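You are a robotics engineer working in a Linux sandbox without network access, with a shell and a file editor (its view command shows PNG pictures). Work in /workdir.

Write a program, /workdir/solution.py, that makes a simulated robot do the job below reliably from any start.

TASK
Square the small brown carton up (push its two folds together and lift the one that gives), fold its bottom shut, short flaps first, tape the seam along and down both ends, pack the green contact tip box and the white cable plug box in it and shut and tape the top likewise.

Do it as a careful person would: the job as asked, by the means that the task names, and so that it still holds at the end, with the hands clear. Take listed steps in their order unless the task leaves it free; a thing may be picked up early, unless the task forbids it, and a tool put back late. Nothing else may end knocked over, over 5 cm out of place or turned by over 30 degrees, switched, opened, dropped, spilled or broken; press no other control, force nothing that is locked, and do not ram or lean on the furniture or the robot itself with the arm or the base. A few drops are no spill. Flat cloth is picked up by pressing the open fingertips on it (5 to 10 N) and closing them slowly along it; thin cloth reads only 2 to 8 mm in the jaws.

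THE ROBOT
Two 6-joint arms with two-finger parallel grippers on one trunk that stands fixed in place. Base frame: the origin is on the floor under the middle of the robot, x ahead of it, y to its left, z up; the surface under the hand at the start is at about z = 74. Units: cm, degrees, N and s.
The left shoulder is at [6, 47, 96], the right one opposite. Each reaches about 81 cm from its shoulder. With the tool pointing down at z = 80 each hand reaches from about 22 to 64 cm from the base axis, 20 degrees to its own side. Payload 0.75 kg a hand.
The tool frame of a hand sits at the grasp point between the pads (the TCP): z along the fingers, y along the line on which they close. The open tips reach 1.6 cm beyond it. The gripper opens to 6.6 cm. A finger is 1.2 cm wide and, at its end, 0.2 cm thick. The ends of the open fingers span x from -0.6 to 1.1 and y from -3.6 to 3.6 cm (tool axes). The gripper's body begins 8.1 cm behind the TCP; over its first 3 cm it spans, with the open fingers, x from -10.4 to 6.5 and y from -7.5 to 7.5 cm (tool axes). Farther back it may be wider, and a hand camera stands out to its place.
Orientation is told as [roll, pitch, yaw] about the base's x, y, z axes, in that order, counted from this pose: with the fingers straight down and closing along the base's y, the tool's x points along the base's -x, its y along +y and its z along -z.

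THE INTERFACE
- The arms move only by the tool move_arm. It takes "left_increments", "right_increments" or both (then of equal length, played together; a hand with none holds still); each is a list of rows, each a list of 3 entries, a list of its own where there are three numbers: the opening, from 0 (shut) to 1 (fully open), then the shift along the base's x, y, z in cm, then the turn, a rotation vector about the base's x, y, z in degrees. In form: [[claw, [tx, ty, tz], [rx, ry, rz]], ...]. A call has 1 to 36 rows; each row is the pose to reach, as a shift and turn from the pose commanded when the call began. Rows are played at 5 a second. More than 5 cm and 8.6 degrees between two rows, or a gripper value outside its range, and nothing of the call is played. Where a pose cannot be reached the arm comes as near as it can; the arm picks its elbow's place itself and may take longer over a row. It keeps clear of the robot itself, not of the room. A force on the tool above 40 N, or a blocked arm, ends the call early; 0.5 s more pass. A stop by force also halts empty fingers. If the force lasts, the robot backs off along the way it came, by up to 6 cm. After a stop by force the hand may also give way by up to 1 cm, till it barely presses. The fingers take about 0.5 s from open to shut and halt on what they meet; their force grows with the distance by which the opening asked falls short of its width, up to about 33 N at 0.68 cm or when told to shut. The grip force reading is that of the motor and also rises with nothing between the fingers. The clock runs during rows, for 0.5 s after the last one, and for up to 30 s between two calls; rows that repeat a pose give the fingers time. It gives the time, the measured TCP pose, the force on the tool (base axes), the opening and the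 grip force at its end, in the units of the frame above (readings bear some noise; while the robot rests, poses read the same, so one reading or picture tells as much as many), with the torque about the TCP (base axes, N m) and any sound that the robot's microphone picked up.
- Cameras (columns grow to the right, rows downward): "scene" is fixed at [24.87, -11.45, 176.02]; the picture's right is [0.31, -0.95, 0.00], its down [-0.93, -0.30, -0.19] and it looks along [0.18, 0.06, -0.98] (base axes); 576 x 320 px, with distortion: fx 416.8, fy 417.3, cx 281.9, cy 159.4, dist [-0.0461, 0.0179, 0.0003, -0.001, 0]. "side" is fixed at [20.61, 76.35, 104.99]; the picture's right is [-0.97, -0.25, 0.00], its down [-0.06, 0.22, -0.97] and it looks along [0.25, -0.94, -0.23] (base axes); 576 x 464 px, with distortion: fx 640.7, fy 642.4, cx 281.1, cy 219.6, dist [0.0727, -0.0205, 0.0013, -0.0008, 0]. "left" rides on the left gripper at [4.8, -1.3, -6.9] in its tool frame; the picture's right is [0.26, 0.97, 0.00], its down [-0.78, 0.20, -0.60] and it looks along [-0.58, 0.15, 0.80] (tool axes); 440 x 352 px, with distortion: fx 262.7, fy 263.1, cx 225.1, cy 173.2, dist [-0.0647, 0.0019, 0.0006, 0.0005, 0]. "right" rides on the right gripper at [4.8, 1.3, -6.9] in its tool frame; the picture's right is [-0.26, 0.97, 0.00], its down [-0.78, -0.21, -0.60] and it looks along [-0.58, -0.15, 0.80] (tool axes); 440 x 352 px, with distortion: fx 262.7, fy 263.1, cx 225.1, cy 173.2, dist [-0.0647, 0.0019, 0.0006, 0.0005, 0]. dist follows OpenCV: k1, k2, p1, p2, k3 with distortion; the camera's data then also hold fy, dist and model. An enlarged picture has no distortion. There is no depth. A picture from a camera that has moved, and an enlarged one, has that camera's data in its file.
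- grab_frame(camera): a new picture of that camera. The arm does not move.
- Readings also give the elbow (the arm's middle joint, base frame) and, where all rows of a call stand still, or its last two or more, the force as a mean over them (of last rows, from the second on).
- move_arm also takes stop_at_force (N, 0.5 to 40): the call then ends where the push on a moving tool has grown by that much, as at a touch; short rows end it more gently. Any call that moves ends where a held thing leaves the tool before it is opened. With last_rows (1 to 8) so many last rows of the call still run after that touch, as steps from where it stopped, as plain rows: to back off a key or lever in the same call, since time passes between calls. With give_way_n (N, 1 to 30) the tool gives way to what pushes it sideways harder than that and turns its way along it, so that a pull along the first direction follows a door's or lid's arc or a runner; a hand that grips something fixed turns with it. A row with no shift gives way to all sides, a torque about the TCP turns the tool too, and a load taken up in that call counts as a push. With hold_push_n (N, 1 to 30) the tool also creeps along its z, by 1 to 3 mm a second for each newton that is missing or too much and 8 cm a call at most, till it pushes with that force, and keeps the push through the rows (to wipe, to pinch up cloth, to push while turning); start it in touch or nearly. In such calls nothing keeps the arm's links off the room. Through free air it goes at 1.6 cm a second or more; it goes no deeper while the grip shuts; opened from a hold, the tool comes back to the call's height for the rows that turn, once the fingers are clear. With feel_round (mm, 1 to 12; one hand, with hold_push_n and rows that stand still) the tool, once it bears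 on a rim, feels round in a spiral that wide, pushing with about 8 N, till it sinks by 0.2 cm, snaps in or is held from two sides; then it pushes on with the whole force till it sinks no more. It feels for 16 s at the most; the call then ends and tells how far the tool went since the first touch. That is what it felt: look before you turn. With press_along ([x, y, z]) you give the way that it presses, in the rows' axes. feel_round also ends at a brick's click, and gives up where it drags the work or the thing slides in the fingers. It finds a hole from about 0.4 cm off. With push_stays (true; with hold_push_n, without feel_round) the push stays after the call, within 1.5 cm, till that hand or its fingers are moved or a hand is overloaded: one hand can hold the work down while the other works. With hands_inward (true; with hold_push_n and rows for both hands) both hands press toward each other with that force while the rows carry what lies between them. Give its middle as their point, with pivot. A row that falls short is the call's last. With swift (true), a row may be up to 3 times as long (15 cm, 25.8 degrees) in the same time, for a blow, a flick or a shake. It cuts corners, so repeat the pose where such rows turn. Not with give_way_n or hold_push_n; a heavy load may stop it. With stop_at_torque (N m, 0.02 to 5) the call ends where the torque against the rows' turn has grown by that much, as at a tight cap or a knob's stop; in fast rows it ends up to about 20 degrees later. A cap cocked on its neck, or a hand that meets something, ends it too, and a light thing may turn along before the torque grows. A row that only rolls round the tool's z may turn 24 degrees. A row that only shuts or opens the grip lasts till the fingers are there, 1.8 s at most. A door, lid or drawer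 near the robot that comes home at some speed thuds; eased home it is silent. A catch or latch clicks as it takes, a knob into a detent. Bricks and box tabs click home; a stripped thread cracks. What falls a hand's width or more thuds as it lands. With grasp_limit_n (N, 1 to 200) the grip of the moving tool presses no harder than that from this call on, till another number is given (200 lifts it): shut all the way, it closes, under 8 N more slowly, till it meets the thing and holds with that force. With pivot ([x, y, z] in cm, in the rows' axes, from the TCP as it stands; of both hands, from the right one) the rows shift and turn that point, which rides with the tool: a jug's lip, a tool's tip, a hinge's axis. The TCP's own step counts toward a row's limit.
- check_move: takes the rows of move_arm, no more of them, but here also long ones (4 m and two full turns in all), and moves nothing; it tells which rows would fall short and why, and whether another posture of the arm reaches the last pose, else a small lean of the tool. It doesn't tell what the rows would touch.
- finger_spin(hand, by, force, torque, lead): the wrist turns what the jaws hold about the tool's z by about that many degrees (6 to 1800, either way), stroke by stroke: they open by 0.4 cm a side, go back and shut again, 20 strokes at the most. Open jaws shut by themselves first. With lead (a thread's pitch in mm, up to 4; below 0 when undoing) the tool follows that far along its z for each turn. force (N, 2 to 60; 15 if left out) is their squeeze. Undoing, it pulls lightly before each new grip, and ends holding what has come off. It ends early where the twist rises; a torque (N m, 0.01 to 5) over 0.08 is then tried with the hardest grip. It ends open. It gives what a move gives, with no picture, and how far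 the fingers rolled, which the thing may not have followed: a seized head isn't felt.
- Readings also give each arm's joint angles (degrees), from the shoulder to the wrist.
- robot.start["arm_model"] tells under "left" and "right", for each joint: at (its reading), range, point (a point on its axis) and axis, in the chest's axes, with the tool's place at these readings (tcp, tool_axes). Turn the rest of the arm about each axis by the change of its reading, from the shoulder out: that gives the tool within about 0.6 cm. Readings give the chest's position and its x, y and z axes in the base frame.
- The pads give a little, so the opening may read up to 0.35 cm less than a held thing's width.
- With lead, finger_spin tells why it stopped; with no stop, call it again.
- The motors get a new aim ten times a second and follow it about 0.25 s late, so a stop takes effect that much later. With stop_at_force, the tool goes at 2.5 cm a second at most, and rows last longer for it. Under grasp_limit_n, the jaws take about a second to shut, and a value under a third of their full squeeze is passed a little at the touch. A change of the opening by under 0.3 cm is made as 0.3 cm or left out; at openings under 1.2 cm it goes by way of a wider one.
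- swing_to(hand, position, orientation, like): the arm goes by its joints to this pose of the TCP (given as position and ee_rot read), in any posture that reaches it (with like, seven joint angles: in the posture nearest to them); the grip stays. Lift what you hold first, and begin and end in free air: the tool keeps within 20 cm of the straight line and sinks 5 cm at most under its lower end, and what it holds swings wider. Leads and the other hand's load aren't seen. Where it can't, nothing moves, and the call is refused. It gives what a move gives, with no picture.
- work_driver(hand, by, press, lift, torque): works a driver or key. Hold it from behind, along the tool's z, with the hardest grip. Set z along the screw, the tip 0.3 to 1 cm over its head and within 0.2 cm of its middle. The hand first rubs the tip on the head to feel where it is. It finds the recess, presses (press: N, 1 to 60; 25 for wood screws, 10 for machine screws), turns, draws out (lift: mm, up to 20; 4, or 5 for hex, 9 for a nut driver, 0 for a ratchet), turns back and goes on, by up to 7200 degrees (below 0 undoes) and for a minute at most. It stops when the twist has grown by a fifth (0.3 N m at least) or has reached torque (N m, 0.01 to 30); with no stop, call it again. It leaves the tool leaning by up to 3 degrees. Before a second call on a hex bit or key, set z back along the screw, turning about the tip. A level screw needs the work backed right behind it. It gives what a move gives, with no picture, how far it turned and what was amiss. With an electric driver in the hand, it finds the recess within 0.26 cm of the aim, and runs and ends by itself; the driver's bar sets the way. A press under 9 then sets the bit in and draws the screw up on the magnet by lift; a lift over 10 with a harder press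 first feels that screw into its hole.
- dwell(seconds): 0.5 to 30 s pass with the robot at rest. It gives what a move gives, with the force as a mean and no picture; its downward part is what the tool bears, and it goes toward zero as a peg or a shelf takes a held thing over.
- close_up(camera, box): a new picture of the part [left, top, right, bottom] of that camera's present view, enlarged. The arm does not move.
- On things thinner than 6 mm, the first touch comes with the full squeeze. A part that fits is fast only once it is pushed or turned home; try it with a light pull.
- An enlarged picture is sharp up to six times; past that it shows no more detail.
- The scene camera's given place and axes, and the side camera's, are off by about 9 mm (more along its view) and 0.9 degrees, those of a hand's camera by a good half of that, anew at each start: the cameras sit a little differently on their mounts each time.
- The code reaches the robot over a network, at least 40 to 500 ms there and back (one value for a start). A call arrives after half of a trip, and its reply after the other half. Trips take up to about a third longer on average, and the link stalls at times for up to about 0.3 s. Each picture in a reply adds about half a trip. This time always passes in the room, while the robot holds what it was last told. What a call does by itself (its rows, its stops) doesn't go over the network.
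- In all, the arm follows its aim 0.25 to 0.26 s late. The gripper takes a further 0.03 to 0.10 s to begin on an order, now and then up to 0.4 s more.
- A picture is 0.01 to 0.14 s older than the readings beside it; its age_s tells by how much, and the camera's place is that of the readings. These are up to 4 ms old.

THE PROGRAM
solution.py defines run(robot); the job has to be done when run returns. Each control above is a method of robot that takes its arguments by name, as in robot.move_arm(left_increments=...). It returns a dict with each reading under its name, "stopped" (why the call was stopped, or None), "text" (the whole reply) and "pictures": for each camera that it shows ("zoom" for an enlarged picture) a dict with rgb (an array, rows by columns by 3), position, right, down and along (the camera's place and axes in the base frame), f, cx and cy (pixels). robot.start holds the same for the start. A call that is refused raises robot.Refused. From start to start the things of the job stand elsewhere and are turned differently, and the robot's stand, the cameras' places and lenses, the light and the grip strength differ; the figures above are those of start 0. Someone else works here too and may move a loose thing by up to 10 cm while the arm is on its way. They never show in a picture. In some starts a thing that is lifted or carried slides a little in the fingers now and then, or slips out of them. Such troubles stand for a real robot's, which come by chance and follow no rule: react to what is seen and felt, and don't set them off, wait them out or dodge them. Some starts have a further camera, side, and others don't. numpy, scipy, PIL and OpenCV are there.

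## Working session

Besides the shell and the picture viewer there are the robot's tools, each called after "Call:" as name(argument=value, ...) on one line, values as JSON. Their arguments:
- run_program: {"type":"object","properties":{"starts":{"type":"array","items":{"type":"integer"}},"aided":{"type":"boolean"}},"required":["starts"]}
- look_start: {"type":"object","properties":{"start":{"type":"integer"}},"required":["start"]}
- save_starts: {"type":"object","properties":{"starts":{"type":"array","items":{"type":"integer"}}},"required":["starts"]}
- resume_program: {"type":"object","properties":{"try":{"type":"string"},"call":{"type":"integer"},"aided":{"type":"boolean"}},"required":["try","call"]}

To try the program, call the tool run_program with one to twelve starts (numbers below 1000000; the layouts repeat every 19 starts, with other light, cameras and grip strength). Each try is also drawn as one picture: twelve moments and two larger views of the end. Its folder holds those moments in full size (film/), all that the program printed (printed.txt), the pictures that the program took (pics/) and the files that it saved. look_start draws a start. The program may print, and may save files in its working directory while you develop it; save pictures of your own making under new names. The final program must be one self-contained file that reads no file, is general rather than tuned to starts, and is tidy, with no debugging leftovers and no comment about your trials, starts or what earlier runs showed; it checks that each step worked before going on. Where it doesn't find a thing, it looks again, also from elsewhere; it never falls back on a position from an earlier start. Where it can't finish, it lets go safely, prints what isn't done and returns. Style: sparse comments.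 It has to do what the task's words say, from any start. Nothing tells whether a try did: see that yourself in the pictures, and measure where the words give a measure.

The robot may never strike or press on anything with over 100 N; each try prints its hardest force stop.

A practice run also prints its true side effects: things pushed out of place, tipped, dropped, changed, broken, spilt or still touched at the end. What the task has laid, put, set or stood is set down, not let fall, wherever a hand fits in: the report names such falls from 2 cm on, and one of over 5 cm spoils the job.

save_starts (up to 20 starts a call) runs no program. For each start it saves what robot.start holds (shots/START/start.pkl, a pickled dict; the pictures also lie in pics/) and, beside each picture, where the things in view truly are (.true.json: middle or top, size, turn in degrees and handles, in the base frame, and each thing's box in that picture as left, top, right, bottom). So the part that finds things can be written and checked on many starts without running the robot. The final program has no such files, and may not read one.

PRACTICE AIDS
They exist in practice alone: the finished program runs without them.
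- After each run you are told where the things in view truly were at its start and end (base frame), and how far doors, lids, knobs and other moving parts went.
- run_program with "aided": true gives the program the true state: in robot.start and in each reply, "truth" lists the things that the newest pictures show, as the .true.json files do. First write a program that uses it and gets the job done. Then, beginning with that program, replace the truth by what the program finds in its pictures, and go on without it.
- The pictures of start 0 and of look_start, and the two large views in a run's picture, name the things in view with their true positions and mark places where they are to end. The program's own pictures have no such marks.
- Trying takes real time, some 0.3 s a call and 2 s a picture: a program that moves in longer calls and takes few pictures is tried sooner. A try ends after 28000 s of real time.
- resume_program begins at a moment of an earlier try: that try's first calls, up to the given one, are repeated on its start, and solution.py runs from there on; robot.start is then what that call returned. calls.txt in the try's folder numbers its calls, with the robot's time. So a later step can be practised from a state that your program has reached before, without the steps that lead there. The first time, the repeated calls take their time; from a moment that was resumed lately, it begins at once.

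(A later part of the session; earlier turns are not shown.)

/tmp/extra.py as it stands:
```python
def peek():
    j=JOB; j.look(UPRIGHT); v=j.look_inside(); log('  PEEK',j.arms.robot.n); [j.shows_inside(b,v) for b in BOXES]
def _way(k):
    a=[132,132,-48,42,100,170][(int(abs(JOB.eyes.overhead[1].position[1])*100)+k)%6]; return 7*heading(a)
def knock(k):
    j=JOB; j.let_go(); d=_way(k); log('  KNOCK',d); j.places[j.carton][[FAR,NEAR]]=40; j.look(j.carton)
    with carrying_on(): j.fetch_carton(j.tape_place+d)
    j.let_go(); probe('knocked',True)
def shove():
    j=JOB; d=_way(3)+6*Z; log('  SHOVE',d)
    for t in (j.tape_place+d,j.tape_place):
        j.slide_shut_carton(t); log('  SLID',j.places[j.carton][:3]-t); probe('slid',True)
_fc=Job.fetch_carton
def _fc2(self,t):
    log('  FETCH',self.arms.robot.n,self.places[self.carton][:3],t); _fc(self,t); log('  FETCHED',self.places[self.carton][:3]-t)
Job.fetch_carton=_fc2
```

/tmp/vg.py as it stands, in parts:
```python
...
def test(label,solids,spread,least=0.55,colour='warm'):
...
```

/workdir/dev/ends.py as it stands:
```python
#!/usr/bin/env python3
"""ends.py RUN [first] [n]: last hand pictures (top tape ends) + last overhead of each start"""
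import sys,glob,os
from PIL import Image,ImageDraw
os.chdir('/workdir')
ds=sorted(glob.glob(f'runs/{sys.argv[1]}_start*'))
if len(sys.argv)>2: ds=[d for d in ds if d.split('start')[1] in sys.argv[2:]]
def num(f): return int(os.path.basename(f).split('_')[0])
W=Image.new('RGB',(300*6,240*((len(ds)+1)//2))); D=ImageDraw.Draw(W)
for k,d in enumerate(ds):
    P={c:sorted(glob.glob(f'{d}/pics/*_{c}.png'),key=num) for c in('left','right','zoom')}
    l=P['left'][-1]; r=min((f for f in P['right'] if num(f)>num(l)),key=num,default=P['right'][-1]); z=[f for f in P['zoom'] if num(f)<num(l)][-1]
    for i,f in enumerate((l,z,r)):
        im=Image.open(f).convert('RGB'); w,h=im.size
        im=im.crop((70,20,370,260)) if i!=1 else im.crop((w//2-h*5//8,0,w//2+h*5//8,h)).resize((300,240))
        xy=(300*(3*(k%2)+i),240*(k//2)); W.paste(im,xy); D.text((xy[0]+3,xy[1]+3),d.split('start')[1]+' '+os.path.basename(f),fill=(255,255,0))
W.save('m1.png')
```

Call:
run_program(starts=[200138,315125,611997,382989,780225,333679,424805,921490,264689,162265], aided=true)

```text
start 200138: the program ran to its end; ended at 1306 s after 747 calls; force stops 0; side effects: none; picture: runs/108_start200138/film.png
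truly, at the start (base frame, cm): small brown carton middle [36.2, -7.4, 74.2], turned -84.0 degrees; green contact tip box middle [37.4, 21.5, 75.7], turned 102.0 degrees; small brown carton inside top [31.7, -7.8, 82.8], turned -84.0 degrees; white cable plug box middle [49.2, 14.2, 76.2], turned -141.0 degrees; small brown carton left wall middle [35.8, -3.9, 74.9], turned to 2.0 degrees (shut 90.0, open 0.0); small brown carton left bottom flap middle [26.9, -4.8, 74.9], turned to 0.0 degrees (shut 90.0, open 0.0); small brown carton front bottom flap middle [26.8, -8.3, 74.2], turned to 0.0 degrees (shut 90.0, open 0.0); small brown carton back wall middle [37.9, -24.3, 75.2], turned to 178.0 degrees (shut 90.0, open 0.0); small brown carton left top flap middle [44.8, -3.0, 74.9], turned to 0.0 degrees (shut 90.0, open 0.0); small brown carton front top flap middle [45.5, -6.5, 74.2], turned to 0.0 degrees (shut 90.0, open 0.0); small brown carton back bottom flap middle [28.5, -25.2, 75.2], turned to 0.0 degrees (shut 90.0, open 0.0); small brown carton back top flap middle [47.2, -23.4, 75.2], turned to 0.0 degrees (shut 90.0, open 0.0); carton leaflet middle [71.0, -21.0, 87.3], turned -90.0 degrees
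truly, at the end (base frame, cm): small brown carton middle [45.2, -33.4, 79.2], turned 149.0 degrees; green contact tip box middle [52.1, -22.7, 76.5], turned 150.0 degrees; small brown carton inside top [49.8, -26.0, 74.8], turned 149.0 degrees; white cable plug box middle [48.3, -29.5, 77.0], turned 148.0 degrees; red tape gun middle [45.0, -54.5, 76.9], turned -1.0 degrees; folded orange t-shirt middle [46.0, 46.6, 76.9], turned -89.0 degrees; small brown carton front top flap middle [47.0, -30.5, 86.9], turned to 52.5 degrees (shut 90.0, open 0.0); folded orange t-shirt middle [46.6, 45.8, 74.9], turned -91.0 degrees
truly, parts that move: small brown carton left wall turns from 90 (shut) to 0 (open) degrees: 2 at the start, 2 to 135 on the way, 89.9 at the end; small brown carton left bottom flap turns from 90 (shut) to 0 (open) degrees: 0 at the start, 0 to 119.2 on the way, 89.7 at the end; small brown carton front bottom flap turns from 90 (shut) to 0 (open) degrees: 0 at the start, -0.2 to 90.3 on the way, 90 at the end; small brown carton back wall turns from 90 (shut) to 0 (open) degrees: 178 at the start, 45 to 178 on the way, 90.1 at the end; small brown carton left top flap turns from 90 (shut) to 0 (open) degrees: 0 at the start, 0 to 118.7 on the way, 87.5 at the end; small brown carton front top flap turns from 90 (shut) to 0 (open) degrees: 0 at the start, -3.5 to 90.3 on the way, 52.5 at the end; small brown carton back bottom flap turns from 90 (shut) to 0 (open) degrees: 0 at the start, -4.2 to 90.3 on the way, 90 at the end; small brown carton back top flap turns from 90 (shut) to 0 (open) degrees: 0 at the start, -2.7 to 90.3 on the way, 52.4 at the end

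start 315125: the program ran to its end; ended at 1353 s after 787 calls; force stops 0; side effects: none; picture: runs/108_start315125/film.png
truly, at the start (base frame, cm): small brown carton middle [49.6, -15.4, 74.2], turned -103.0 degrees; green contact tip box middle [36.6, 8.1, 75.7], turned 41.0 degrees; small brown carton inside top [45.3, -14.4, 82.8], turned -103.0 degrees; white cable plug box middle [55.5, 4.6, 76.2], turned -23.0 degrees; small brown carton back bottom flap middle [36.7, -29.9, 75.2], turned to 0.0 degrees (shut 90.0, open 0.0); small brown carton right bottom flap middle [36.3, -33.4, 74.5], turned to -0.0 degrees (shut 90.0, open 0.0); small brown carton back wall middle [45.8, -32.0, 75.2], turned to 178.0 degrees (shut 90.0, open 0.0); small brown carton front bottom flap middle [40.5, -13.3, 74.2], turned to 0.0 degrees (shut 90.0, open 0.0); small brown carton back top flap middle [55.0, -34.1, 75.2], turned to 0.0 degrees (shut 90.0, open 0.0); small brown carton left bottom flap middle [41.6, -10.0, 74.9], turned to 0.0 degrees (shut 90.0, open 0.0); small brown carton left wall middle [50.4, -12.0, 74.9], turned to 2.0 degrees (shut 90.0, open 0.0); small brown carton front top flap middle [58.8, -17.5, 74.2], turned to 0.0 degrees (shut 90.0, open 0.0); small brown carton left top flap middle [59.2, -14.0, 74.9], turned to 0.0 degrees (shut 90.0, open 0.0); red tape gun middle [48.6, -59.0, 76.9], turned -14.0 degrees; folded orange t-shirt middle [51.0, 41.6, 76.9], turned -89.0 degrees; folded orange t-shirt middle [51.6, 40.8, 74.9], turned -91.0 degrees
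truly, at the end (base frame, cm): small brown carton middle [45.4, -33.4, 79.2], turned 147.0 degrees; green contact tip box middle [52.5, -22.7, 76.5], turned -33.0 degrees; small brown carton inside top [50.2, -26.2, 74.8], turned 147.0 degrees; white cable plug box middle [48.7, -29.6, 77.0], turned -34.0 degrees; small brown carton front top flap middle [47.3, -30.6, 86.9], turned to 52.6 degrees (shut 90.0, open 0.0); red tape gun middle [48.8, -59.0, 76.9], turned -14.0 degrees; folded orange t-shirt middle [51.0, 41.6, 76.9], turned -89.0 degrees
truly, parts that move: small brown carton back bottom flap turns from 90 (shut) to 0 (open) degrees: 0 at the start, -2.5 to 90.3 on the way, 90 at the end; small brown carton right bottom flap turns from 90 (shut) to 0 (open) degrees: -0 at the start, -0.2 to 114.3 on the way, 89.7 at the end; small brown carton back wall turns from 90 (shut) to 0 (open) degrees: 178 at the start, 45 to 178 on the way, 90.1 at the end; small brown carton front bottom flap turns from 90 (shut) to 0 (open) degrees: 0 at the start, 0 to 90.3 on the way, 90 at the end; small brown carton back top flap turns from 90 (shut) to 0 (open) degrees: 0 at the start, -2.5 to 90.3 on the way, 52.5 at the end; small brown carton left bottom flap turns from 90 (shut) to 0 (open) degrees: 0 at the start, 0 to 118.7 on the way, 89.7 at the end; small brown carton left wall turns from 90 (shut) to 0 (open) degrees: 2 at the start, 2 to 135 on the way, 89.9 at the end; small brown carton front top flap turns from 90 (shut) to 0 (open) degrees: 0 at the start, -0.9 to 90.3 on the way, 52.6 at the end

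start 611997: the program ran to its end; ended at 1430 s after 877 calls; force stops 0; side effects: none; picture: runs/108_start611997/film.png
truly, at the start (base frame, cm): small brown carton middle [42.6, -12.7, 74.2], turned -75.0 degrees; green contact tip box middle [42.8, 25.3, 75.7], turned 3.0 degrees; small brown carton inside top [38.3, -13.9, 82.8], turned -75.0 degrees; white cable plug box middle [55.4, 13.8, 76.2], turned 111.0 degrees; small brown carton left bottom flap middle [33.0, -11.6, 74.9], turned to 0.0 degrees (shut 90.0, open 0.0); small brown carton front bottom flap middle [33.5, -15.1, 74.2], turned to 0.0 degrees (shut 90.0, open 0.0); small brown carton left wall middle [41.7, -9.3, 74.9], turned to 2.0 degrees (shut 90.0, open 0.0); small brown carton left top flap middle [50.4, -7.0, 74.9], turned to 0.0 degrees (shut 90.0, open 0.0); small brown carton back bottom flap middle [37.9, -31.6, 75.2], turned to 0.0 degrees (shut 90.0, open 0.0); small brown carton front top flap middle [51.7, -10.3, 74.2], turned to 0.0 degrees (shut 90.0, open 0.0); small brown carton back wall middle [47.0, -29.1, 75.2], turned to 178.0 degrees (shut 90.0, open 0.0); small brown carton right bottom flap middle [39.2, -34.9, 74.5], turned to -0.0 degrees (shut 90.0, open 0.0); small brown carton right wall middle [47.9, -32.6, 74.5], turned to 2.0 degrees (shut 90.0, open 0.0); small brown carton back top flap middle [56.0, -26.7, 75.2], turned to 0.0 degrees (shut 90.0, open 0.0); small brown carton right top flap middle [56.6, -30.2, 74.5], turned to -0.0 degrees (shut 90.0, open 0.0)
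truly, at the end (base frame, cm): small brown carton middle [33.4, -21.6, 79.2], turned 133.0 degrees; green contact tip box middle [42.1, -12.8, 76.5], turned -43.0 degrees; small brown carton inside top [39.8, -15.8, 74.8], turned 133.0 degrees; white cable plug box middle [37.4, -18.5, 77.0], turned 132.0 degrees; small brown carton front top flap middle [36.6, -18.7, 84.3], turned to 90.1 degrees (shut 90.0, open 0.0); small brown carton right top flap middle [34.4, -10.0, 83.9], turned to 89.9 degrees (shut 90.0, open 0.0); small brown carton back top flap middle [43.0, -12.8, 84.3], turned to 90.2 degrees (shut 90.0, open 0.0); small brown carton left top flap middle [45.1, -21.5, 83.9], turned to 89.9 degrees (shut 90.0, open 0.0); small brown carton front bottom flap middle [36.6, -18.7, 74.2], turned to 90.0 degrees (shut 90.0, open 0.0); small brown carton right wall middle [31.5, -6.8, 79.2], turned to 89.8 degrees (shut 90.0, open 0.0); small brown carton left wall middle [48.0, -24.7, 79.2], turned to 89.8 degrees (shut 90.0, open 0.0); small brown carton back wall middle [46.1, -9.9, 79.2], turned to 90.2 degrees (shut 90.0, open 0.0); small brown carton right bottom flap middle [34.4, -10.0, 74.5], turned to 89.7 degrees (shut 90.0, open 0.0); small brown carton left bottom flap middle [45.1, -21.5, 74.5], turned to 89.7 degrees (shut 90.0, open 0.0); small brown carton back bottom flap middle [43.0, -12.8, 74.2], turned to 90.0 degrees (shut 90.0, open 0.0); red tape gun middle [53.8, -48.7, 76.9], turned 9.0 degrees
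truly, parts that move: small brown carton left bottom flap turns from 90 (shut) to 0 (open) degrees: 0 at the start, 0 to 118.4 on the way, 89.7 at the end; small brown carton front bottom flap turns from 90 (shut) to 0 (open) degrees: 0 at the start, -0.2 to 90.3 on the way, 90 at the end; small brown carton left wall turns from 90 (shut) to 0 (open) degrees: 2 at the start, 2 to 135 on the way, 89.8 at the end; small brown carton left top flap turns from 90 (shut) to 0 (open) degrees: 0 at the start, 0 to 118.6 on the way, 89.9 at the end; small brown carton back bottom flap turns from 90 (shut) to 0 (open) degrees: 0 at the start, -2.5 to 90.3 on the way, 90 at the end; small brown carton front top flap turns from 90 (shut) to 0 (open) degrees: 0 at the start, -1.6 to 90.3 on the way, 90.1 at the end; small brown carton back wall turns from 90 (shut) to 0 (open) degrees: 178 at the start, 45 to 178 on the way, 90.2 at the end; small brown carton right bottom flap turns from 90 (shut) to 0 (open) degrees: -0 at the start, -0.2 to 114.8 on the way, 89.7 at the end

start 382989: the program ran to its end; ended at 1428 s after 876 calls; force stops 0; side effects: none; picture: runs/108_start382989/film.png
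truly, at the start (base frame, cm): small brown carton middle [52.7, -16.5, 74.2], turned -105.0 degrees; green contact tip box middle [38.6, 15.8, 75.7], turned 153.0 degrees; small brown carton inside top [48.4, -15.3, 82.8], turned -105.0 degrees; white cable plug box middle [54.5, 16.6, 76.2], turned -166.0 degrees; small brown carton back bottom flap middle [39.2, -30.5, 75.2], turned to 0.0 degrees (shut 90.0, open 0.0); small brown carton right bottom flap middle [38.7, -34.0, 74.5], turned to -0.0 degrees (shut 90.0, open 0.0); small brown carton front bottom flap middle [43.7, -14.1, 74.2], turned to 0.0 degrees (shut 90.0, open 0.0); small brown carton left bottom flap middle [45.0, -10.8, 74.9], turned to 0.0 degrees (shut 90.0, open 0.0); small brown carton back wall middle [48.3, -32.9, 75.2], turned to 178.0 degrees (shut 90.0, open 0.0); small brown carton left wall middle [53.6, -13.1, 74.9], turned to 2.0 degrees (shut 90.0, open 0.0); small brown carton back top flap middle [57.4, -35.4, 75.2], turned to 0.0 degrees (shut 90.0, open 0.0); small brown carton front top flap middle [61.8, -19.0, 74.2], turned to 0.0 degrees (shut 90.0, open 0.0); small brown carton left top flap middle [62.3, -15.5, 74.9], turned to 0.0 degrees (shut 90.0, open 0.0); folded orange t-shirt middle [51.0, 41.6, 76.9], turned -89.0 degrees; folded orange t-shirt middle [51.6, 40.8, 74.9], turned -91.0 degrees
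truly, at the end (base frame, cm): small brown carton middle [32.2, -20.9, 79.2], turned 133.0 degrees; green contact tip box middle [41.1, -12.0, 76.5], turned 136.0 degrees; small brown carton inside top [38.6, -14.9, 74.8], turned 133.0 degrees; white cable plug box middle [36.0, -17.8, 77.0], turned 132.0 degrees; small brown carton front top flap middle [35.4, -17.9, 84.3], turned to 90.2 degrees (shut 90.0, open 0.0); small brown carton left top flap middle [44.0, -20.7, 83.9], turned to 90.0 degrees (shut 90.0, open 0.0); small brown carton back top flap middle [41.8, -12.0, 84.3], turned to 90.2 degrees (shut 90.0, open 0.0); small brown carton right top flap middle [33.2, -9.3, 83.9], turned to 90.0 degrees (shut 90.0, open 0.0); small brown carton front bottom flap middle [35.4, -17.9, 74.2], turned to 90.0 degrees (shut 90.0, open 0.0); small brown carton left wall middle [47.0, -23.8, 79.2], turned to 90.2 degrees (shut 90.0, open 0.0); small brown carton right wall middle [30.2, -6.1, 79.2], turned to 90.2 degrees (shut 90.0, open 0.0); small brown carton back wall middle [44.9, -9.1, 79.2], turned to 89.8 degrees (shut 90.0, open 0.0); small brown carton left bottom flap middle [44.0, -20.7, 74.5], turned to 89.7 degrees (shut 90.0, open 0.0); small brown carton right bottom flap middle [33.2, -9.3, 74.5], turned to 89.7 degrees (shut 90.0, open 0.0); small brown carton back bottom flap middle [41.8, -12.0, 74.2], turned to 90.0 degrees (shut 90.0, open 0.0)
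truly, parts that move: small brown carton back bottom flap turns from 90 (shut) to 0 (open) degrees: 0 at the start, -2.5 to 90.3 on the way, 90 at the end; small brown carton right bottom flap turns from 90 (shut) to 0 (open) degrees: -0 at the start, -0 to 115.2 on the way, 89.7 at the end; small brown carton front bottom flap turns from 90 (shut) to 0 (open) degrees: 0 at the start, -0.2 to 90.3 on the way, 90 at the end; small brown carton left bottom flap turns from 90 (shut) to 0 (open) degrees: 0 at the start, 0 to 119.1 on the way, 89.7 at the end; small brown carton back wall turns from 90 (shut) to 0 (open) degrees: 178 at the start, 45 to 178 on the way, 89.8 at the end; small brown carton left wall turns from 90 (shut) to 0 (open) degrees: 2 at the start, 2 to 135 on the way, 90.2 at the end; small brown carton back top flap turns from 90 (shut) to 0 (open) degrees: 0 at the start, -2.8 to 90.3 on the way, 90.2 at the end; small brown carton front top flap turns from 90 (shut) to 0 (open) degrees: 0 at the start, -1.3 to 90.3 on the way, 90.2 at the end

start 780225: the program ran to its end; ended at 2002 s after 986 calls; force stops 0; side effects: none; picture: runs/108_start780225/film.png
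truly, at the start (base frame, cm): green contact tip box middle [40.5, 10.5, 75.7], turned 66.0 degrees; small brown carton inside top [43.4, -14.3, 82.8], turned -79.0 degrees; white cable plug box middle [58.4, 18.2, 76.2], turned 133.0 degrees; small brown carton left bottom flap middle [38.2, -11.7, 74.9], turned to 0.0 degrees (shut 90.0, open 0.0); small brown carton front bottom flap middle [38.6, -15.3, 74.2], turned to 0.0 degrees (shut 90.0, open 0.0); small brown carton back bottom flap middle [41.9, -31.9, 75.2], turned to 0.0 degrees (shut 90.0, open 0.0); folded orange t-shirt middle [56.0, 46.6, 76.9], turned -89.0 degrees; small brown carton left wall middle [47.1, -9.9, 74.9], turned to 2.0 degrees (shut 90.0, open 0.0); folded orange t-shirt middle [56.6, 45.8, 74.9], turned -91.0 degrees; small brown carton right bottom flap middle [43.0, -35.3, 74.5], turned to -0.0 degrees (shut 90.0, open 0.0); small brown carton back wall middle [51.1, -30.0, 75.2], turned to 178.0 degrees (shut 90.0, open 0.0); small brown carton right wall middle [51.8, -33.5, 74.5], turned to 2.0 degrees (shut 90.0, open 0.0); small brown carton left top flap middle [55.9, -8.2, 74.9], turned to 0.0 degrees (shut 90.0, open 0.0); small brown carton front top flap middle [57.0, -11.5, 74.2], turned to 0.0 degrees (shut 90.0, open 0.0); small brown carton back top flap middle [60.3, -28.2, 75.2], turned to 0.0 degrees (shut 90.0, open 0.0)
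truly, at the end (base frame, cm): small brown carton middle [36.2, -20.3, 79.2], turned 134.0 degrees; green contact tip box middle [44.5, -11.7, 76.5], turned 134.0 degrees; small brown carton inside top [42.5, -14.3, 74.8], turned 134.0 degrees; white cable plug box middle [40.1, -17.3, 77.0], turned 132.0 degrees; small brown carton front top flap middle [39.4, -17.3, 84.3], turned to 90.1 degrees (shut 90.0, open 0.0); small brown carton left top flap middle [47.8, -19.9, 83.9], turned to 89.9 degrees (shut 90.0, open 0.0); small brown carton back top flap middle [45.5, -11.0, 84.3], turned to 90.2 degrees (shut 90.0, open 0.0); small brown carton right top flap middle [37.1, -8.4, 83.9], turned to 89.9 degrees (shut 90.0, open 0.0); small brown carton front bottom flap middle [39.4, -17.3, 74.2], turned to 90.0 degrees (shut 90.0, open 0.0); small brown carton left wall middle [50.8, -23.0, 79.2], turned to 88.8 degrees (shut 90.0, open 0.0); small brown carton right wall middle [34.0, -5.3, 79.2], turned to 88.8 degrees (shut 90.0, open 0.0); small brown carton back wall middle [48.6, -8.1, 79.2], turned to 91.2 degrees (shut 90.0, open 0.0); small brown carton left bottom flap middle [47.8, -19.9, 74.5], turned to 89.7 degrees (shut 90.0, open 0.0); small brown carton right bottom flap middle [37.1, -8.4, 74.5], turned to 89.7 degrees (shut 90.0, open 0.0); small brown carton back bottom flap middle [45.5, -11.0, 74.2], turned to 90.0 degrees (shut 90.0, open 0.0); carton leaflet middle [80.4, -25.8, 87.3], turned -99.0 degrees
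truly, parts that move: small brown carton left bottom flap turns from 90 (shut) to 0 (open) degrees: 0 at the start, 0 to 118.2 on the way, 89.7 at the end; small brown carton front bottom flap turns from 90 (shut) to 0 (open) degrees: 0 at the start, 0 to 90.3 on the way, 90 at the end; small brown carton back bottom flap turns from 90 (shut) to 0 (open) degrees: 0 at the start, -2.7 to 90.3 on the way, 90 at the end; small brown carton left wall turns from 90 (shut) to 0 (open) degrees: 2 at the start, 2 to 135 on the way, 88.8 at the end; small brown carton right bottom flap turns from 90 (shut) to 0 (open) degrees: -0 at the start, -0.9 to 118.9 on the way, 89.7 at the end; small brown carton back wall turns from 90 (shut) to 0 (open) degrees: 178 at the start, 45 to 178 on the way, 91.2 at the end; small brown carton right wall turns from 90 (shut) to 0 (open) degrees: 2 at the start, 2 to 135 on the way, 88.8 at the end; small brown carton left top flap turns from 90 (shut) to 0 (open) degrees: 0 at the start, 0 to 118.6 on the way, 89.9 at the end

start 333679: the program ran to its end; ended at 1688 s after 766 calls; force stops 0; side effects: none; picture: runs/108_start333679/film.png
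truly, at the start (base frame, cm): green contact tip box middle [46.7, 13.8, 75.7], turned 57.0 degrees; small brown carton inside top [44.1, -10.1, 82.8], turned -72.0 degrees; white cable plug box middle [58.4, 14.1, 76.2], turned 93.0 degrees; small brown carton back bottom flap middle [44.5, -27.8, 75.2], turned to 0.0 degrees (shut 90.0, open 0.0); small brown carton front bottom flap middle [39.4, -11.6, 74.2], turned to 0.0 degrees (shut 90.0, open 0.0); small brown carton left bottom flap middle [38.7, -8.2, 74.9], turned to 0.0 degrees (shut 90.0, open 0.0); small brown carton right bottom flap middle [46.0, -31.0, 74.5], turned to -0.0 degrees (shut 90.0, open 0.0); small brown carton back wall middle [53.5, -25.0, 75.2], turned to 178.0 degrees (shut 90.0, open 0.0); small brown carton left wall middle [47.3, -5.4, 74.9], turned to 2.0 degrees (shut 90.0, open 0.0); small brown carton right wall middle [54.6, -28.3, 74.5], turned to 2.0 degrees (shut 90.0, open 0.0); small brown carton back top flap middle [62.4, -22.1, 75.2], turned to 0.0 degrees (shut 90.0, open 0.0); small brown carton front top flap middle [57.3, -5.9, 74.2], turned to 0.0 degrees (shut 90.0, open 0.0); small brown carton left top flap middle [55.8, -2.7, 74.9], turned to 0.0 degrees (shut 90.0, open 0.0); small brown carton right top flap middle [63.1, -25.6, 74.5], turned to -0.0 degrees (shut 90.0, open 0.0)
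truly, at the end (base frame, cm): small brown carton middle [52.0, -30.2, 79.2], turned 146.0 degrees; green contact tip box middle [58.4, -19.9, 76.5], turned 147.0 degrees; small brown carton inside top [56.9, -23.1, 74.8], turned 146.0 degrees; white cable plug box middle [54.9, -26.3, 77.0], turned 146.0 degrees
truly, parts that move: small brown carton back bottom flap turns from 90 (shut) to 0 (open) degrees: 0 at the start, -2.7 to 90.3 on the way, 90 at the end; small brown carton front bottom flap turns from 90 (shut) to 0 (open) degrees: 0 at the start, -2 to 90.3 on the way, 90 at the end; small brown carton left bottom flap turns from 90 (shut) to 0 (open) degrees: 0 at the start, 0 to 119.9 on the way, 89.7 at the end; small brown carton right bottom flap turns from 90 (shut) to 0 (open) degrees: -0 at the start, -0.4 to 117.3 on the way, 89.7 at the end; small brown carton back wall turns from 90 (shut) to 0 (open) degrees: 178 at the start, 45 to 178 on the way, 89.5 at the end; small brown carton left wall turns from 90 (shut) to 0 (open) degrees: 2 at the start, 2 to 135 on the way, 90.5 at the end; small brown carton right wall turns from 90 (shut) to 0 (open) degrees: 2 at the start, 2 to 135 on the way, 90.5 at the end; small brown carton back top flap turns from 90 (shut) to 0 (open) degrees: 0 at the start, -2.9 to 90.3 on the way, 52.6 at the end

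start 424805: the program ran to its end; ended at 192 s after 83 calls; force stops 0; side effects: none; picture: runs/108_start424805/film.png
truly, at the start (base frame, cm): green contact tip box middle [48.6, 15.7, 75.7], turned 107.0 degrees; small brown carton inside top [49.5, -16.7, 82.8], turned -91.0 degrees; white cable plug box middle [63.1, 6.2, 76.2], turned -92.0 degrees; small brown carton back bottom flap middle [44.2, -33.6, 75.2], turned to 0.0 degrees (shut 90.0, open 0.0); small brown carton right bottom flap middle [44.5, -37.1, 74.5], turned to -0.0 degrees (shut 90.0, open 0.0); small brown carton back wall middle [53.6, -33.8, 75.2], turned to 178.0 degrees (shut 90.0, open 0.0); small brown carton right wall middle [53.5, -37.3, 74.5], turned to 2.0 degrees (shut 90.0, open 0.0); small brown carton front bottom flap middle [44.5, -16.6, 74.2], turned to 0.0 degrees (shut 90.0, open 0.0); small brown carton left bottom flap middle [45.0, -13.1, 74.9], turned to 0.0 degrees (shut 90.0, open 0.0); small brown carton back top flap middle [63.0, -34.0, 75.2], turned to 0.0 degrees (shut 90.0, open 0.0); small brown carton right top flap middle [62.5, -37.5, 74.5], turned to -0.0 degrees (shut 90.0, open 0.0); small brown carton left wall middle [54.0, -13.3, 74.9], turned to 2.0 degrees (shut 90.0, open 0.0); small brown carton front top flap middle [63.3, -17.0, 74.2], turned to 0.0 degrees (shut 90.0, open 0.0); small brown carton left top flap middle [63.0, -13.5, 74.9], turned to 0.0 degrees (shut 90.0, open 0.0); red tape gun middle [54.8, -59.8, 76.9], turned -13.0 degrees; folded orange t-shirt middle [61.0, 41.6, 76.9], turned -89.0 degrees
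truly, at the end (base frame, cm): small brown carton middle [53.9, -16.8, 74.2], turned -91.0 degrees; green contact tip box middle [42.2, 22.6, 75.7], turned 120.0 degrees; small brown carton inside top [49.5, -16.7, 82.8], turned -91.0 degrees; white cable plug box middle [67.9, 3.6, 76.2], turned -94.0 degrees; small brown carton right bottom flap middle [44.5, -37.1, 74.5], turned to -0.0 degrees (shut 90.0, open 0.0)
truly, parts that move: small brown carton back bottom flap turns from 90 (shut) to 0 (open) degrees: 0 at the start, 0 to 0 on the way, 0 at the end; small brown carton right bottom flap turns from 90 (shut) to 0 (open) degrees: -0 at the start, -0 to -0 on the way, -0 at the end; small brown carton back wall turns from 90 (shut) to 0 (open) degrees: 178 at the start, 178 to 178 on the way, 178 at the end; small brown carton right wall turns from 90 (shut) to 0 (open) degrees: 2 at the start, 2 to 2 on the way, 2 at the end; small brown carton front bottom flap turns from 90 (shut) to 0 (open) degrees: 0 at the start, 0 to 0 on the way, 0 at the end; small brown carton left bottom flap turns from 90 (shut) to 0 (open) degrees: 0 at the start, 0 to 0 on the way, 0 at the end; small brown carton back top flap turns from 90 (shut) to 0 (open) degrees: 0 at the start, 0 to 0 on the way, 0 at the end; small brown carton right top flap turns from 90 (shut) to 0 (open) degrees: -0 at the start, -0 to -0 on the way, -0 at the end

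start 921490: the program ran to its end; ended at 1560 s after 866 calls; force stops 0; side effects: none; picture: runs/108_start921490/film.png
truly, at the start (base frame, cm): small brown carton middle [47.8, -13.4, 74.2], turned -79.0 degrees; green contact tip box middle [40.5, 10.5, 75.7], turned 66.0 degrees; small brown carton inside top [43.4, -14.3, 82.8], turned -79.0 degrees; white cable plug box middle [58.4, 18.2, 76.2], turned 133.0 degrees; small brown carton left bottom flap middle [38.2, -11.7, 74.9], turned to 0.0 degrees (shut 90.0, open 0.0); small brown carton front bottom flap middle [38.6, -15.3, 74.2], turned to 0.0 degrees (shut 90.0, open 0.0); small brown carton left wall middle [47.1, -9.9, 74.9], turned to 2.0 degrees (shut 90.0, open 0.0); small brown carton back bottom flap middle [41.9, -31.9, 75.2], turned to 0.0 degrees (shut 90.0, open 0.0); small brown carton back wall middle [51.1, -30.0, 75.2], turned to 178.0 degrees (shut 90.0, open 0.0); small brown carton right bottom flap middle [43.0, -35.3, 74.5], turned to -0.0 degrees (shut 90.0, open 0.0); small brown carton left top flap middle [55.9, -8.2, 74.9], turned to 0.0 degrees (shut 90.0, open 0.0); small brown carton front top flap middle [57.0, -11.5, 74.2], turned to 0.0 degrees (shut 90.0, open 0.0); small brown carton right wall middle [51.8, -33.5, 74.5], turned to 2.0 degrees (shut 90.0, open 0.0); small brown carton back top flap middle [60.3, -28.2, 75.2], turned to 0.0 degrees (shut 90.0, open 0.0); small brown carton right top flap middle [60.7, -31.7, 74.5], turned to -0.0 degrees (shut 90.0, open 0.0); folded orange t-shirt middle [56.0, 46.6, 76.9], turned -89.0 degrees
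truly, at the end (base frame, cm): small brown carton middle [36.0, -20.3, 79.2], turned 133.0 degrees; small brown carton inside top [42.3, -14.3, 74.8], turned 133.0 degrees; white cable plug box middle [40.1, -17.5, 77.0], turned 133.0 degrees; small brown carton front top flap middle [39.2, -17.3, 84.3], turned to 90.1 degrees (shut 90.0, open 0.0); small brown carton right top flap middle [36.9, -8.6, 83.9], turned to 89.9 degrees (shut 90.0, open 0.0); small brown carton back top flap middle [45.5, -11.3, 84.3], turned to 90.2 degrees (shut 90.0, open 0.0); small brown carton left top flap middle [47.8, -20.0, 83.9], turned to 89.9 degrees (shut 90.0, open 0.0); small brown carton front bottom flap middle [39.2, -17.3, 74.2], turned to 90.0 degrees (shut 90.0, open 0.0); small brown carton right wall middle [34.0, -5.4, 79.2], turned to 90.1 degrees (shut 90.0, open 0.0); small brown carton left wall middle [50.7, -23.2, 79.2], turned to 90.1 degrees (shut 90.0, open 0.0); small brown carton back wall middle [48.7, -8.4, 79.2], turned to 89.9 degrees (shut 90.0, open 0.0); small brown carton right bottom flap middle [36.9, -8.6, 74.5], turned to 89.7 degrees (shut 90.0, open 0.0); small brown carton left bottom flap middle [47.8, -20.0, 74.5], turned to 89.7 degrees (shut 90.0, open 0.0); small brown carton back bottom flap middle [45.5, -11.3, 74.2], turned to 90.0 degrees (shut 90.0, open 0.0); carton leaflet middle [80.4, -25.8, 87.3], turned -99.0 degrees
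truly, parts that move: small brown carton left bottom flap turns from 90 (shut) to 0 (open) degrees: 0 at the start, 0 to 119.4 on the way, 89.7 at the end; small brown carton front bottom flap turns from 90 (shut) to 0 (open) degrees: 0 at the start, -0.3 to 90.3 on the way, 90 at the end; small brown carton left wall turns from 90 (shut) to 0 (open) degrees: 2 at the start, 2 to 135 on the way, 90.1 at the end; small brown carton back bottom flap turns from 90 (shut) to 0 (open) degrees: 0 at the start, -2.6 to 90.3 on the way, 90 at the end; small brown carton back wall turns from 90 (shut) to 0 (open) degrees: 178 at the start, 45 to 178 on the way, 89.9 at the end; small brown carton right bottom flap turns from 90 (shut) to 0 (open) degrees: -0 at the start, -0.2 to 119.1 on the way, 89.7 at the end; small brown carton left top flap turns from 90 (shut) to 0 (open) degrees: 0 at the start, 0 to 119.1 on the way, 89.9 at the end; small brown carton front top flap turns from 90 (shut) to 0 (open) degrees: 0 at the start, -3.1 to 90.3 on the way, 90.1 at the end

start 264689: the program ran to its end; ended at 1968 s after 992 calls; force stops 0; side effects: none; picture: runs/108_start264689/film.png
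truly, at the start (base frame, cm): small brown carton middle [46.1, -7.1, 74.2], turned -90.0 degrees; green contact tip box middle [40.8, 17.8, 75.7], turned 77.0 degrees; small brown carton inside top [41.7, -7.1, 82.8], turned -90.0 degrees; white cable plug box middle [56.5, 21.0, 76.2], turned -20.0 degrees; small brown carton back bottom flap middle [36.9, -24.2, 75.2], turned to 0.0 degrees (shut 90.0, open 0.0); small brown carton left bottom flap middle [37.1, -3.7, 74.9], turned to 0.0 degrees (shut 90.0, open 0.0); small brown carton front bottom flap middle [36.8, -7.2, 74.2], turned to 0.0 degrees (shut 90.0, open 0.0); small brown carton left wall middle [46.1, -3.6, 74.9], turned to 2.0 degrees (shut 90.0, open 0.0); small brown carton back wall middle [46.3, -24.1, 75.2], turned to 178.0 degrees (shut 90.0, open 0.0); small brown carton left top flap middle [55.1, -3.5, 74.9], turned to 0.0 degrees (shut 90.0, open 0.0); small brown carton back top flap middle [55.6, -24.0, 75.2], turned to 0.0 degrees (shut 90.0, open 0.0); small brown carton front top flap middle [55.5, -7.1, 74.2], turned to 0.0 degrees (shut 90.0, open 0.0)
truly, at the end (base frame, cm): small brown carton middle [33.1, -21.3, 79.2], turned 133.0 degrees; green contact tip box middle [42.3, -13.2, 76.5], turned 135.0 degrees; small brown carton inside top [39.4, -15.4, 74.8], turned 133.0 degrees; white cable plug box middle [36.7, -18.5, 77.0], turned -48.0 degrees; small brown carton front top flap middle [36.2, -18.3, 84.3], turned to 90.1 degrees (shut 90.0, open 0.0); small brown carton back top flap middle [42.8, -12.5, 84.3], turned to 90.2 degrees (shut 90.0, open 0.0); small brown carton right top flap middle [34.1, -9.7, 83.9], turned to 89.9 degrees (shut 90.0, open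 0.0); small brown carton left top flap middle [44.9, -21.2, 83.9], turned to 89.9 degrees (shut 90.0, open 0.0); small brown carton front bottom flap middle [36.2, -18.3, 74.2], turned to 90.0 degrees (shut 90.0, open 0.0); small brown carton right wall middle [31.2, -6.5, 79.2], turned to 90.5 degrees (shut 90.0, open 0.0); small brown carton left wall middle [47.8, -24.3, 79.2], turned to 90.5 degrees (shut 90.0, open 0.0); small brown carton back wall middle [45.9, -9.6, 79.2], turned to 89.5 degrees (shut 90.0, open 0.0); small brown carton left bottom flap middle [44.9, -21.2, 74.5], turned to 89.7 degrees (shut 90.0, open 0.0); small brown carton back bottom flap middle [42.8, -12.5, 74.2], turned to 90.0 degrees (shut 90.0, open 0.0); carton leaflet middle [75.2, -23.2, 87.3], turned -93.0 degrees; red tape gun middle [48.2, -54.5, 76.9], turned 8.0 degrees
truly, parts that move: small brown carton back bottom flap turns from 90 (shut) to 0 (open) degrees: 0 at the start, -2.5 to 90.3 on the way, 90 at the end; small brown carton left bottom flap turns from 90 (shut) to 0 (open) degrees: 0 at the start, 0 to 119.4 on the way, 89.7 at the end; small brown carton front bottom flap turns from 90 (shut) to 0 (open) degrees: 0 at the start, -0.3 to 90.3 on the way, 90 at the end; small brown carton left wall turns from 90 (shut) to 0 (open) degrees: 2 at the start, 2 to 135 on the way, 90.5 at the end; small brown carton back wall turns from 90 (shut) to 0 (open) degrees: 178 at the start, 45 to 178 on the way, 89.5 at the end; small brown carton left top flap turns from 90 (shut) to 0 (open) degrees: 0 at the start, 0 to 119.5 on the way, 89.9 at the end; small brown carton back top flap turns from 90 (shut) to 0 (open) degrees: 0 at the start, -2.7 to 90.3 on the way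, 90.2 at the end; small brown carton front top flap turns from 90 (shut) to 0 (open) degrees: 0 at the start, -1.5 to 90.3 on the way, 90.1 at the end

start 162265: the program ran to its end; ended at 1620 s after 872 calls; force stops 0; side effects: none; picture: runs/108_start162265/film.png
truly, at the start (base frame, cm): small brown carton middle [51.0, -16.0, 74.2], turned -90.0 degrees; green contact tip box middle [41.3, 15.6, 75.7], turned 108.0 degrees; small brown carton inside top [46.5, -16.0, 82.8], turned -90.0 degrees; white cable plug box middle [55.7, 9.4, 76.2], turned -78.0 degrees; small brown carton left bottom flap middle [42.0, -12.5, 74.9], turned to 0.0 degrees (shut 90.0, open 0.0); small brown carton front bottom flap middle [41.6, -16.0, 74.2], turned to 0.0 degrees (shut 90.0, open 0.0); small brown carton left wall middle [51.0, -12.5, 74.9], turned to 2.0 degrees (shut 90.0, open 0.0); small brown carton back bottom flap middle [41.6, -33.0, 75.2], turned to 0.0 degrees (shut 90.0, open 0.0); small brown carton right bottom flap middle [42.0, -36.5, 74.5], turned to -0.0 degrees (shut 90.0, open 0.0); small brown carton back wall middle [51.0, -33.0, 75.2], turned to 178.0 degrees (shut 90.0, open 0.0); small brown carton left top flap middle [60.0, -12.5, 74.9], turned to 0.0 degrees (shut 90.0, open 0.0); folded orange t-shirt middle [56.0, 46.6, 76.9], turned -89.0 degrees; small brown carton front top flap middle [60.4, -16.0, 74.2], turned to 0.0 degrees (shut 90.0, open 0.0); folded orange t-shirt middle [56.6, 45.8, 74.9], turned -91.0 degrees; small brown carton back top flap middle [60.4, -33.0, 75.2], turned to 0.0 degrees (shut 90.0, open 0.0)
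truly, at the end (base frame, cm): small brown carton middle [36.3, -20.1, 79.2], turned 133.0 degrees; green contact tip box middle [45.1, -11.9, 76.5], turned 137.0 degrees; small brown carton inside top [42.7, -14.2, 74.8], turned 133.0 degrees; white cable plug box middle [39.4, -16.6, 77.0], turned -47.0 degrees; small brown carton front top flap middle [39.5, -17.2, 84.3], turned to 90.2 degrees (shut 90.0, open 0.0); small brown carton left top flap middle [48.0, -20.0, 83.9], turned to 90.0 degrees (shut 90.0, open 0.0); small brown carton right top flap middle [37.3, -8.4, 83.9], turned to 90.0 degrees (shut 90.0, open 0.0); small brown carton back top flap middle [45.8, -11.2, 84.3], turned to 90.2 degrees (shut 90.0, open 0.0); small brown carton front bottom flap middle [39.5, -17.2, 74.2], turned to 90.0 degrees (shut 90.0, open 0.0); small brown carton left wall middle [50.9, -23.1, 79.2], turned to 89.4 degrees (shut 90.0, open 0.0); small brown carton right wall middle [34.4, -5.2, 79.2], turned to 89.4 degrees (shut 90.0, open 0.0); small brown carton back wall middle [49.0, -8.2, 79.2], turned to 90.6 degrees (shut 90.0, open 0.0); small brown carton left bottom flap middle [48.0, -20.0, 74.5], turned to 89.7 degrees (shut 90.0, open 0.0); small brown carton right bottom flap middle [37.3, -8.4, 74.5], turned to 89.7 degrees (shut 90.0, open 0.0); small brown carton back bottom flap middle [45.8, -11.2, 74.2], turned to 90.0 degrees (shut 90.0, open 0.0); carton leaflet middle [81.0, -21.0, 87.3], turned -90.0 degrees
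truly, parts that move: small brown carton left bottom flap turns from 90 (shut) to 0 (open) degrees: 0 at the start, 0 to 118 on the way, 89.7 at the end; small brown carton front bottom flap turns from 90 (shut) to 0 (open) degrees: 0 at the start, -0.2 to 90.3 on the way, 90 at the end; small brown carton left wall turns from 90 (shut) to 0 (open) degrees: 2 at the start, 2 to 135 on the way, 89.4 at the end; small brown carton back bottom flap turns from 90 (shut) to 0 (open) degrees: 0 at the start, -3.7 to 90.3 on the way, 90 at the end; small brown carton right bottom flap turns from 90 (shut) to 0 (open) degrees: -0 at the start, -0.6 to 116.8 on the way, 89.7 at the end; small brown carton back wall turns from 90 (shut) to 0 (open) degrees: 178 at the start, 45 to 178 on the way, 90.6 at the end; small brown carton left top flap turns from 90 (shut) to 0 (open) degrees: 0 at the start, 0 to 118.7 on the way, 90 at the end; small brown carton front top flap turns from 90 (shut) to 0 (open) degrees: 0 at the start, -1.4 to 90.3 on the way, 90.2 at the end
```

```bash
cd /workdir
for d in runs/108_start*; do echo "== ${d#runs/108_start}"; grep -h "KNOCK\|FETCH\|SHOVE\|SLID\|FAILED\|RETRY" $d/log.txt | cut -c1-130 | uniq -c | sed 's/^ *1 //' | head -16; grep -A2 PEEK $d/log.txt | grep inside | awk '{printf "%s ",$NF}'; echo; done
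```

```text
== 162265
  KNOCK [-4.68  5.2   0.  ]
  FETCH 307 [ 41.7  -14.46 -47.52] [ 37.32  -9.75 -48.  ]
  RETRY the fingers missed the flap knock>_fc2>fetch_carton>pinch
  RETRY a thing slipped out of the fingers attempt>pack>pack_box>pick_box>move>_play2>play
  KNOCK [-4.68  5.2   0.  ]
  FETCH 702 [ 42.38 -14.31 -47.36] [ 37.32  -9.75 -48.  ]
  RETRY the fingers missed the flap knock>_fc2>fetch_carton>pinch
  SHOVE [5.2  4.68 6.  ]
  SLID [ 0.1  -0.18 -0.29]
  SLID [0.26 0.69 1.13]
0 0 39.84 52.26 
== 200138
  KNOCK [-6.89  1.22  0.  ]
  FETCH 278 [ 38.37 -14.98 -48.93] [ 32.11 -14.78 -48.  ]
  RETRY the fingers missed the flap knock>_fc2>fetch_carton>pinch
  KNOCK [-4.68  5.2   0.  ]
  FETCH 654 [ 38.93 -15.69 -47.71] [ 34.32 -10.8  -48.  ]
  RETRY the fingers missed the flap knock>_fc2>fetch_carton>pinch
      4   RETRY the fingers missed the flap attempt>tape>shut_flaps>fold_flaps>pinch_long_flap>pinch
  FETCH 738 [ 49.86 -25.93 -31.04] [ 39. -16. -48.]
  RETRY the right hand cannot reach its work attempt>tape>shut_flaps>_fc2>fetch_carton>pinch>approach><lambda>>choose
  FETCH 747 [ 49.88 -25.94 -31.16] [ 39. -16. -48.]
FAILED the right hand cannot reach its work @ attempt>tape>shut_flaps>_fc2>fetch_carton>pinch>approach><lambda>>choose
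0 0 41.84 58.94 
== 264689
  KNOCK [-6.89  1.22  0.  ]
  FETCH 281 [ 38.04 -15.29 -49.43] [ 32.11 -14.78 -48.  ]
  RETRY the fingers missed the flap knock>_fc2>fetch_carton>pinch
  KNOCK [-4.68  5.2   0.  ]
  FETCH 770 [ 38.96 -16.11 -49.1 ] [ 34.32 -10.8  -48.  ]
  RETRY the fingers missed the flap knock>_fc2>fetch_carton>pinch
      3   RETRY the fingers missed the flap attempt>tape>shut_flaps>fold_flaps>pinch_long_flap>pinch
  SHOVE [ 4.68 -5.2   6.  ]
  SLID [0.43 0.32 0.52]
  SLID [0.45 0.14 0.28]
0 0 39.36 54.48 
== 315125
  KNOCK [-1.22  6.89  0.  ]
  FETCH 300 [ 38.32 -15.42 -48.85] [ 37.78  -9.11 -48.  ]
  RETRY the fingers missed the flap knock>_fc2>fetch_carton>pinch
  KNOCK [-6.89  1.22  0.  ]
  FETCH 695 [ 39.13 -15.82 -48.87] [ 32.11 -14.78 -48.  ]
  RETRY the fingers missed the flap knock>_fc2>fetch_carton>pinch
      4   RETRY the fingers missed the flap attempt>tape>shut_flaps>fold_flaps>pinch_long_flap>pinch
  FETCH 778 [ 49.7  -26.43 -33.25] [ 39. -16. -48.]
  RETRY the right hand cannot reach its work attempt>tape>shut_flaps>_fc2>fetch_carton>pinch>approach><lambda>>choose
  FETCH 787 [ 49.71 -26.44 -33.19] [ 39. -16. -48.]
FAILED the right hand cannot reach its work @ attempt>tape>shut_flaps>_fc2>fetch_carton>pinch>approach><lambda>>choose
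0 0 50.94 68.22 
== 333679
  KNOCK [-4.68  5.2   0.  ]
  FETCH 296 [ 46.94 -12.94 -48.16] [ 42.65  -7.88 -48.  ]
  RETRY the fingers missed the flap knock>_fc2>fetch_carton>pinch
  KNOCK [ 4.68 -5.2   0.  ]
  FETCH 673 [ 47.5  -13.37 -49.52] [ 52.02 -18.29 -48.  ]
  RETRY the fingers missed the flap knock>_fc2>fetch_carton>pinch
      4   RETRY the fingers missed the flap attempt>tape>shut_flaps>fold_flaps>pinch_long_flap>pinch
  FETCH 757 [ 57.29 -23.44 -34.54] [ 47.33 -13.08 -48.  ]
  RETRY the left hand cannot reach its work attempt>tape>shut_flaps>_fc2>fetch_carton>pinch>approach><lambda>>choose
  FETCH 766 [ 57.3  -23.45 -34.58] [ 47.33 -13.08 -48.  ]
FAILED the left hand cannot reach its work @ attempt>tape>shut_flaps>_fc2>fetch_carton>pinch>approach><lambda>>choose
0 0 38.11 57.11 
== 382989
  KNOCK [-4.68  5.2   0.  ]
  FETCH 312 [ 38.73 -15.9  -48.15] [ 34.32 -10.8  -48.  ]
  RETRY the fingers missed the flap knock>_fc2>fetch_carton>pinch
  KNOCK [ 4.68 -5.2   0.  ]
  FETCH 690 [ 39.44 -15.94 -48.1 ] [ 43.68 -21.2  -48.  ]
  RETRY the fingers missed the flap knock>_fc2>fetch_carton>pinch
  RETRY the fingers missed the flap attempt>tape>shut_flaps>fold_flaps>pinch_long_flap>pinch
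  SHOVE [-1.22  6.89  6.  ]
  SLID [ 0.86 -0.97 -7.59]
  SLID [-0.06  0.8   1.62]
0 0 41.71 59.36 
== 424805
      5   RETRY the left hand cannot reach its work attempt>clear_boxes>pick_box>drag>approach>paths>choose
FAILED the left hand cannot reach its work @ attempt>clear_boxes>pick_box>drag>approach>paths>choose

== 611997
  KNOCK [-6.89  1.22  0.  ]
  FETCH 308 [ 38.73 -15.78 -48.37] [ 32.11 -14.78 -48.  ]
  RETRY the fingers missed the flap knock>_fc2>fetch_carton>pinch
  KNOCK [-4.68  5.2   0.  ]
  FETCH 685 [ 39.07 -16.05 -48.58] [ 34.32 -10.8  -48.  ]
  RETRY the fingers missed the flap knock>_fc2>fetch_carton>pinch
  RETRY the fingers missed the flap attempt>tape>shut_flaps>fold_flaps>pinch_long_flap>pinch
  SHOVE [ 4.68 -5.2   6.  ]
  SLID [0.08 0.5  0.24]
  SLID [ 0.59 -0.06  0.49]
0 0 34.15 52.59 
== 780225
  KNOCK [-4.68  5.2   0.  ]
  FETCH 295 [ 41.62 -14.54 -49.59] [ 37.32  -9.75 -48.  ]
  RETRY the fingers missed the flap knock>_fc2>fetch_carton>pinch
  KNOCK [-4.68  5.2   0.  ]
  FETCH 676 [ 42.49 -14.29 -48.44] [ 37.32  -9.75 -48.  ]
  RETRY the fingers missed the flap knock>_fc2>fetch_carton>pinch
  RETRY the fingers missed the flap attempt>tape>shut_flaps>fold_flaps>pinch_long_flap>pinch
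  RETRY a thing slipped out of the fingers tape>lay_tape>bring_gun>_travel2>travel>move>_play2>play
  RETRY a thing slipped out of the fingers return_gun>put_gun_back>_travel2>travel>move>_play2>play
  SHOVE [5.2  4.68 6.  ]
  SLID [ 0.25 -0.37 -0.72]
  SLID [-0.01  0.37  1.23]
0 0 40.37 57.95 
== 921490
  KNOCK [-4.68  5.2   0.  ]
  FETCH 294 [ 40.92 -14.27 -48.32] [ 36.98  -9.86 -48.  ]
  RETRY the fingers missed the flap knock>_fc2>fetch_carton>pinch
  KNOCK [-4.68  5.2   0.  ]
  FETCH 669 [ 41.83 -14.59 -48.64] [ 36.98  -9.86 -48.  ]
  RETRY the fingers missed the flap knock>_fc2>fetch_carton>pinch
  RETRY the fingers missed the flap attempt>tape>shut_flaps>fold_flaps>pinch_long_flap>pinch
  SHOVE [5.2  4.68 6.  ]
  SLID [ 0.16  0.14 -0.94]
  SLID [0.17 0.52 1.45]
0 0 39.36 60.53 
```

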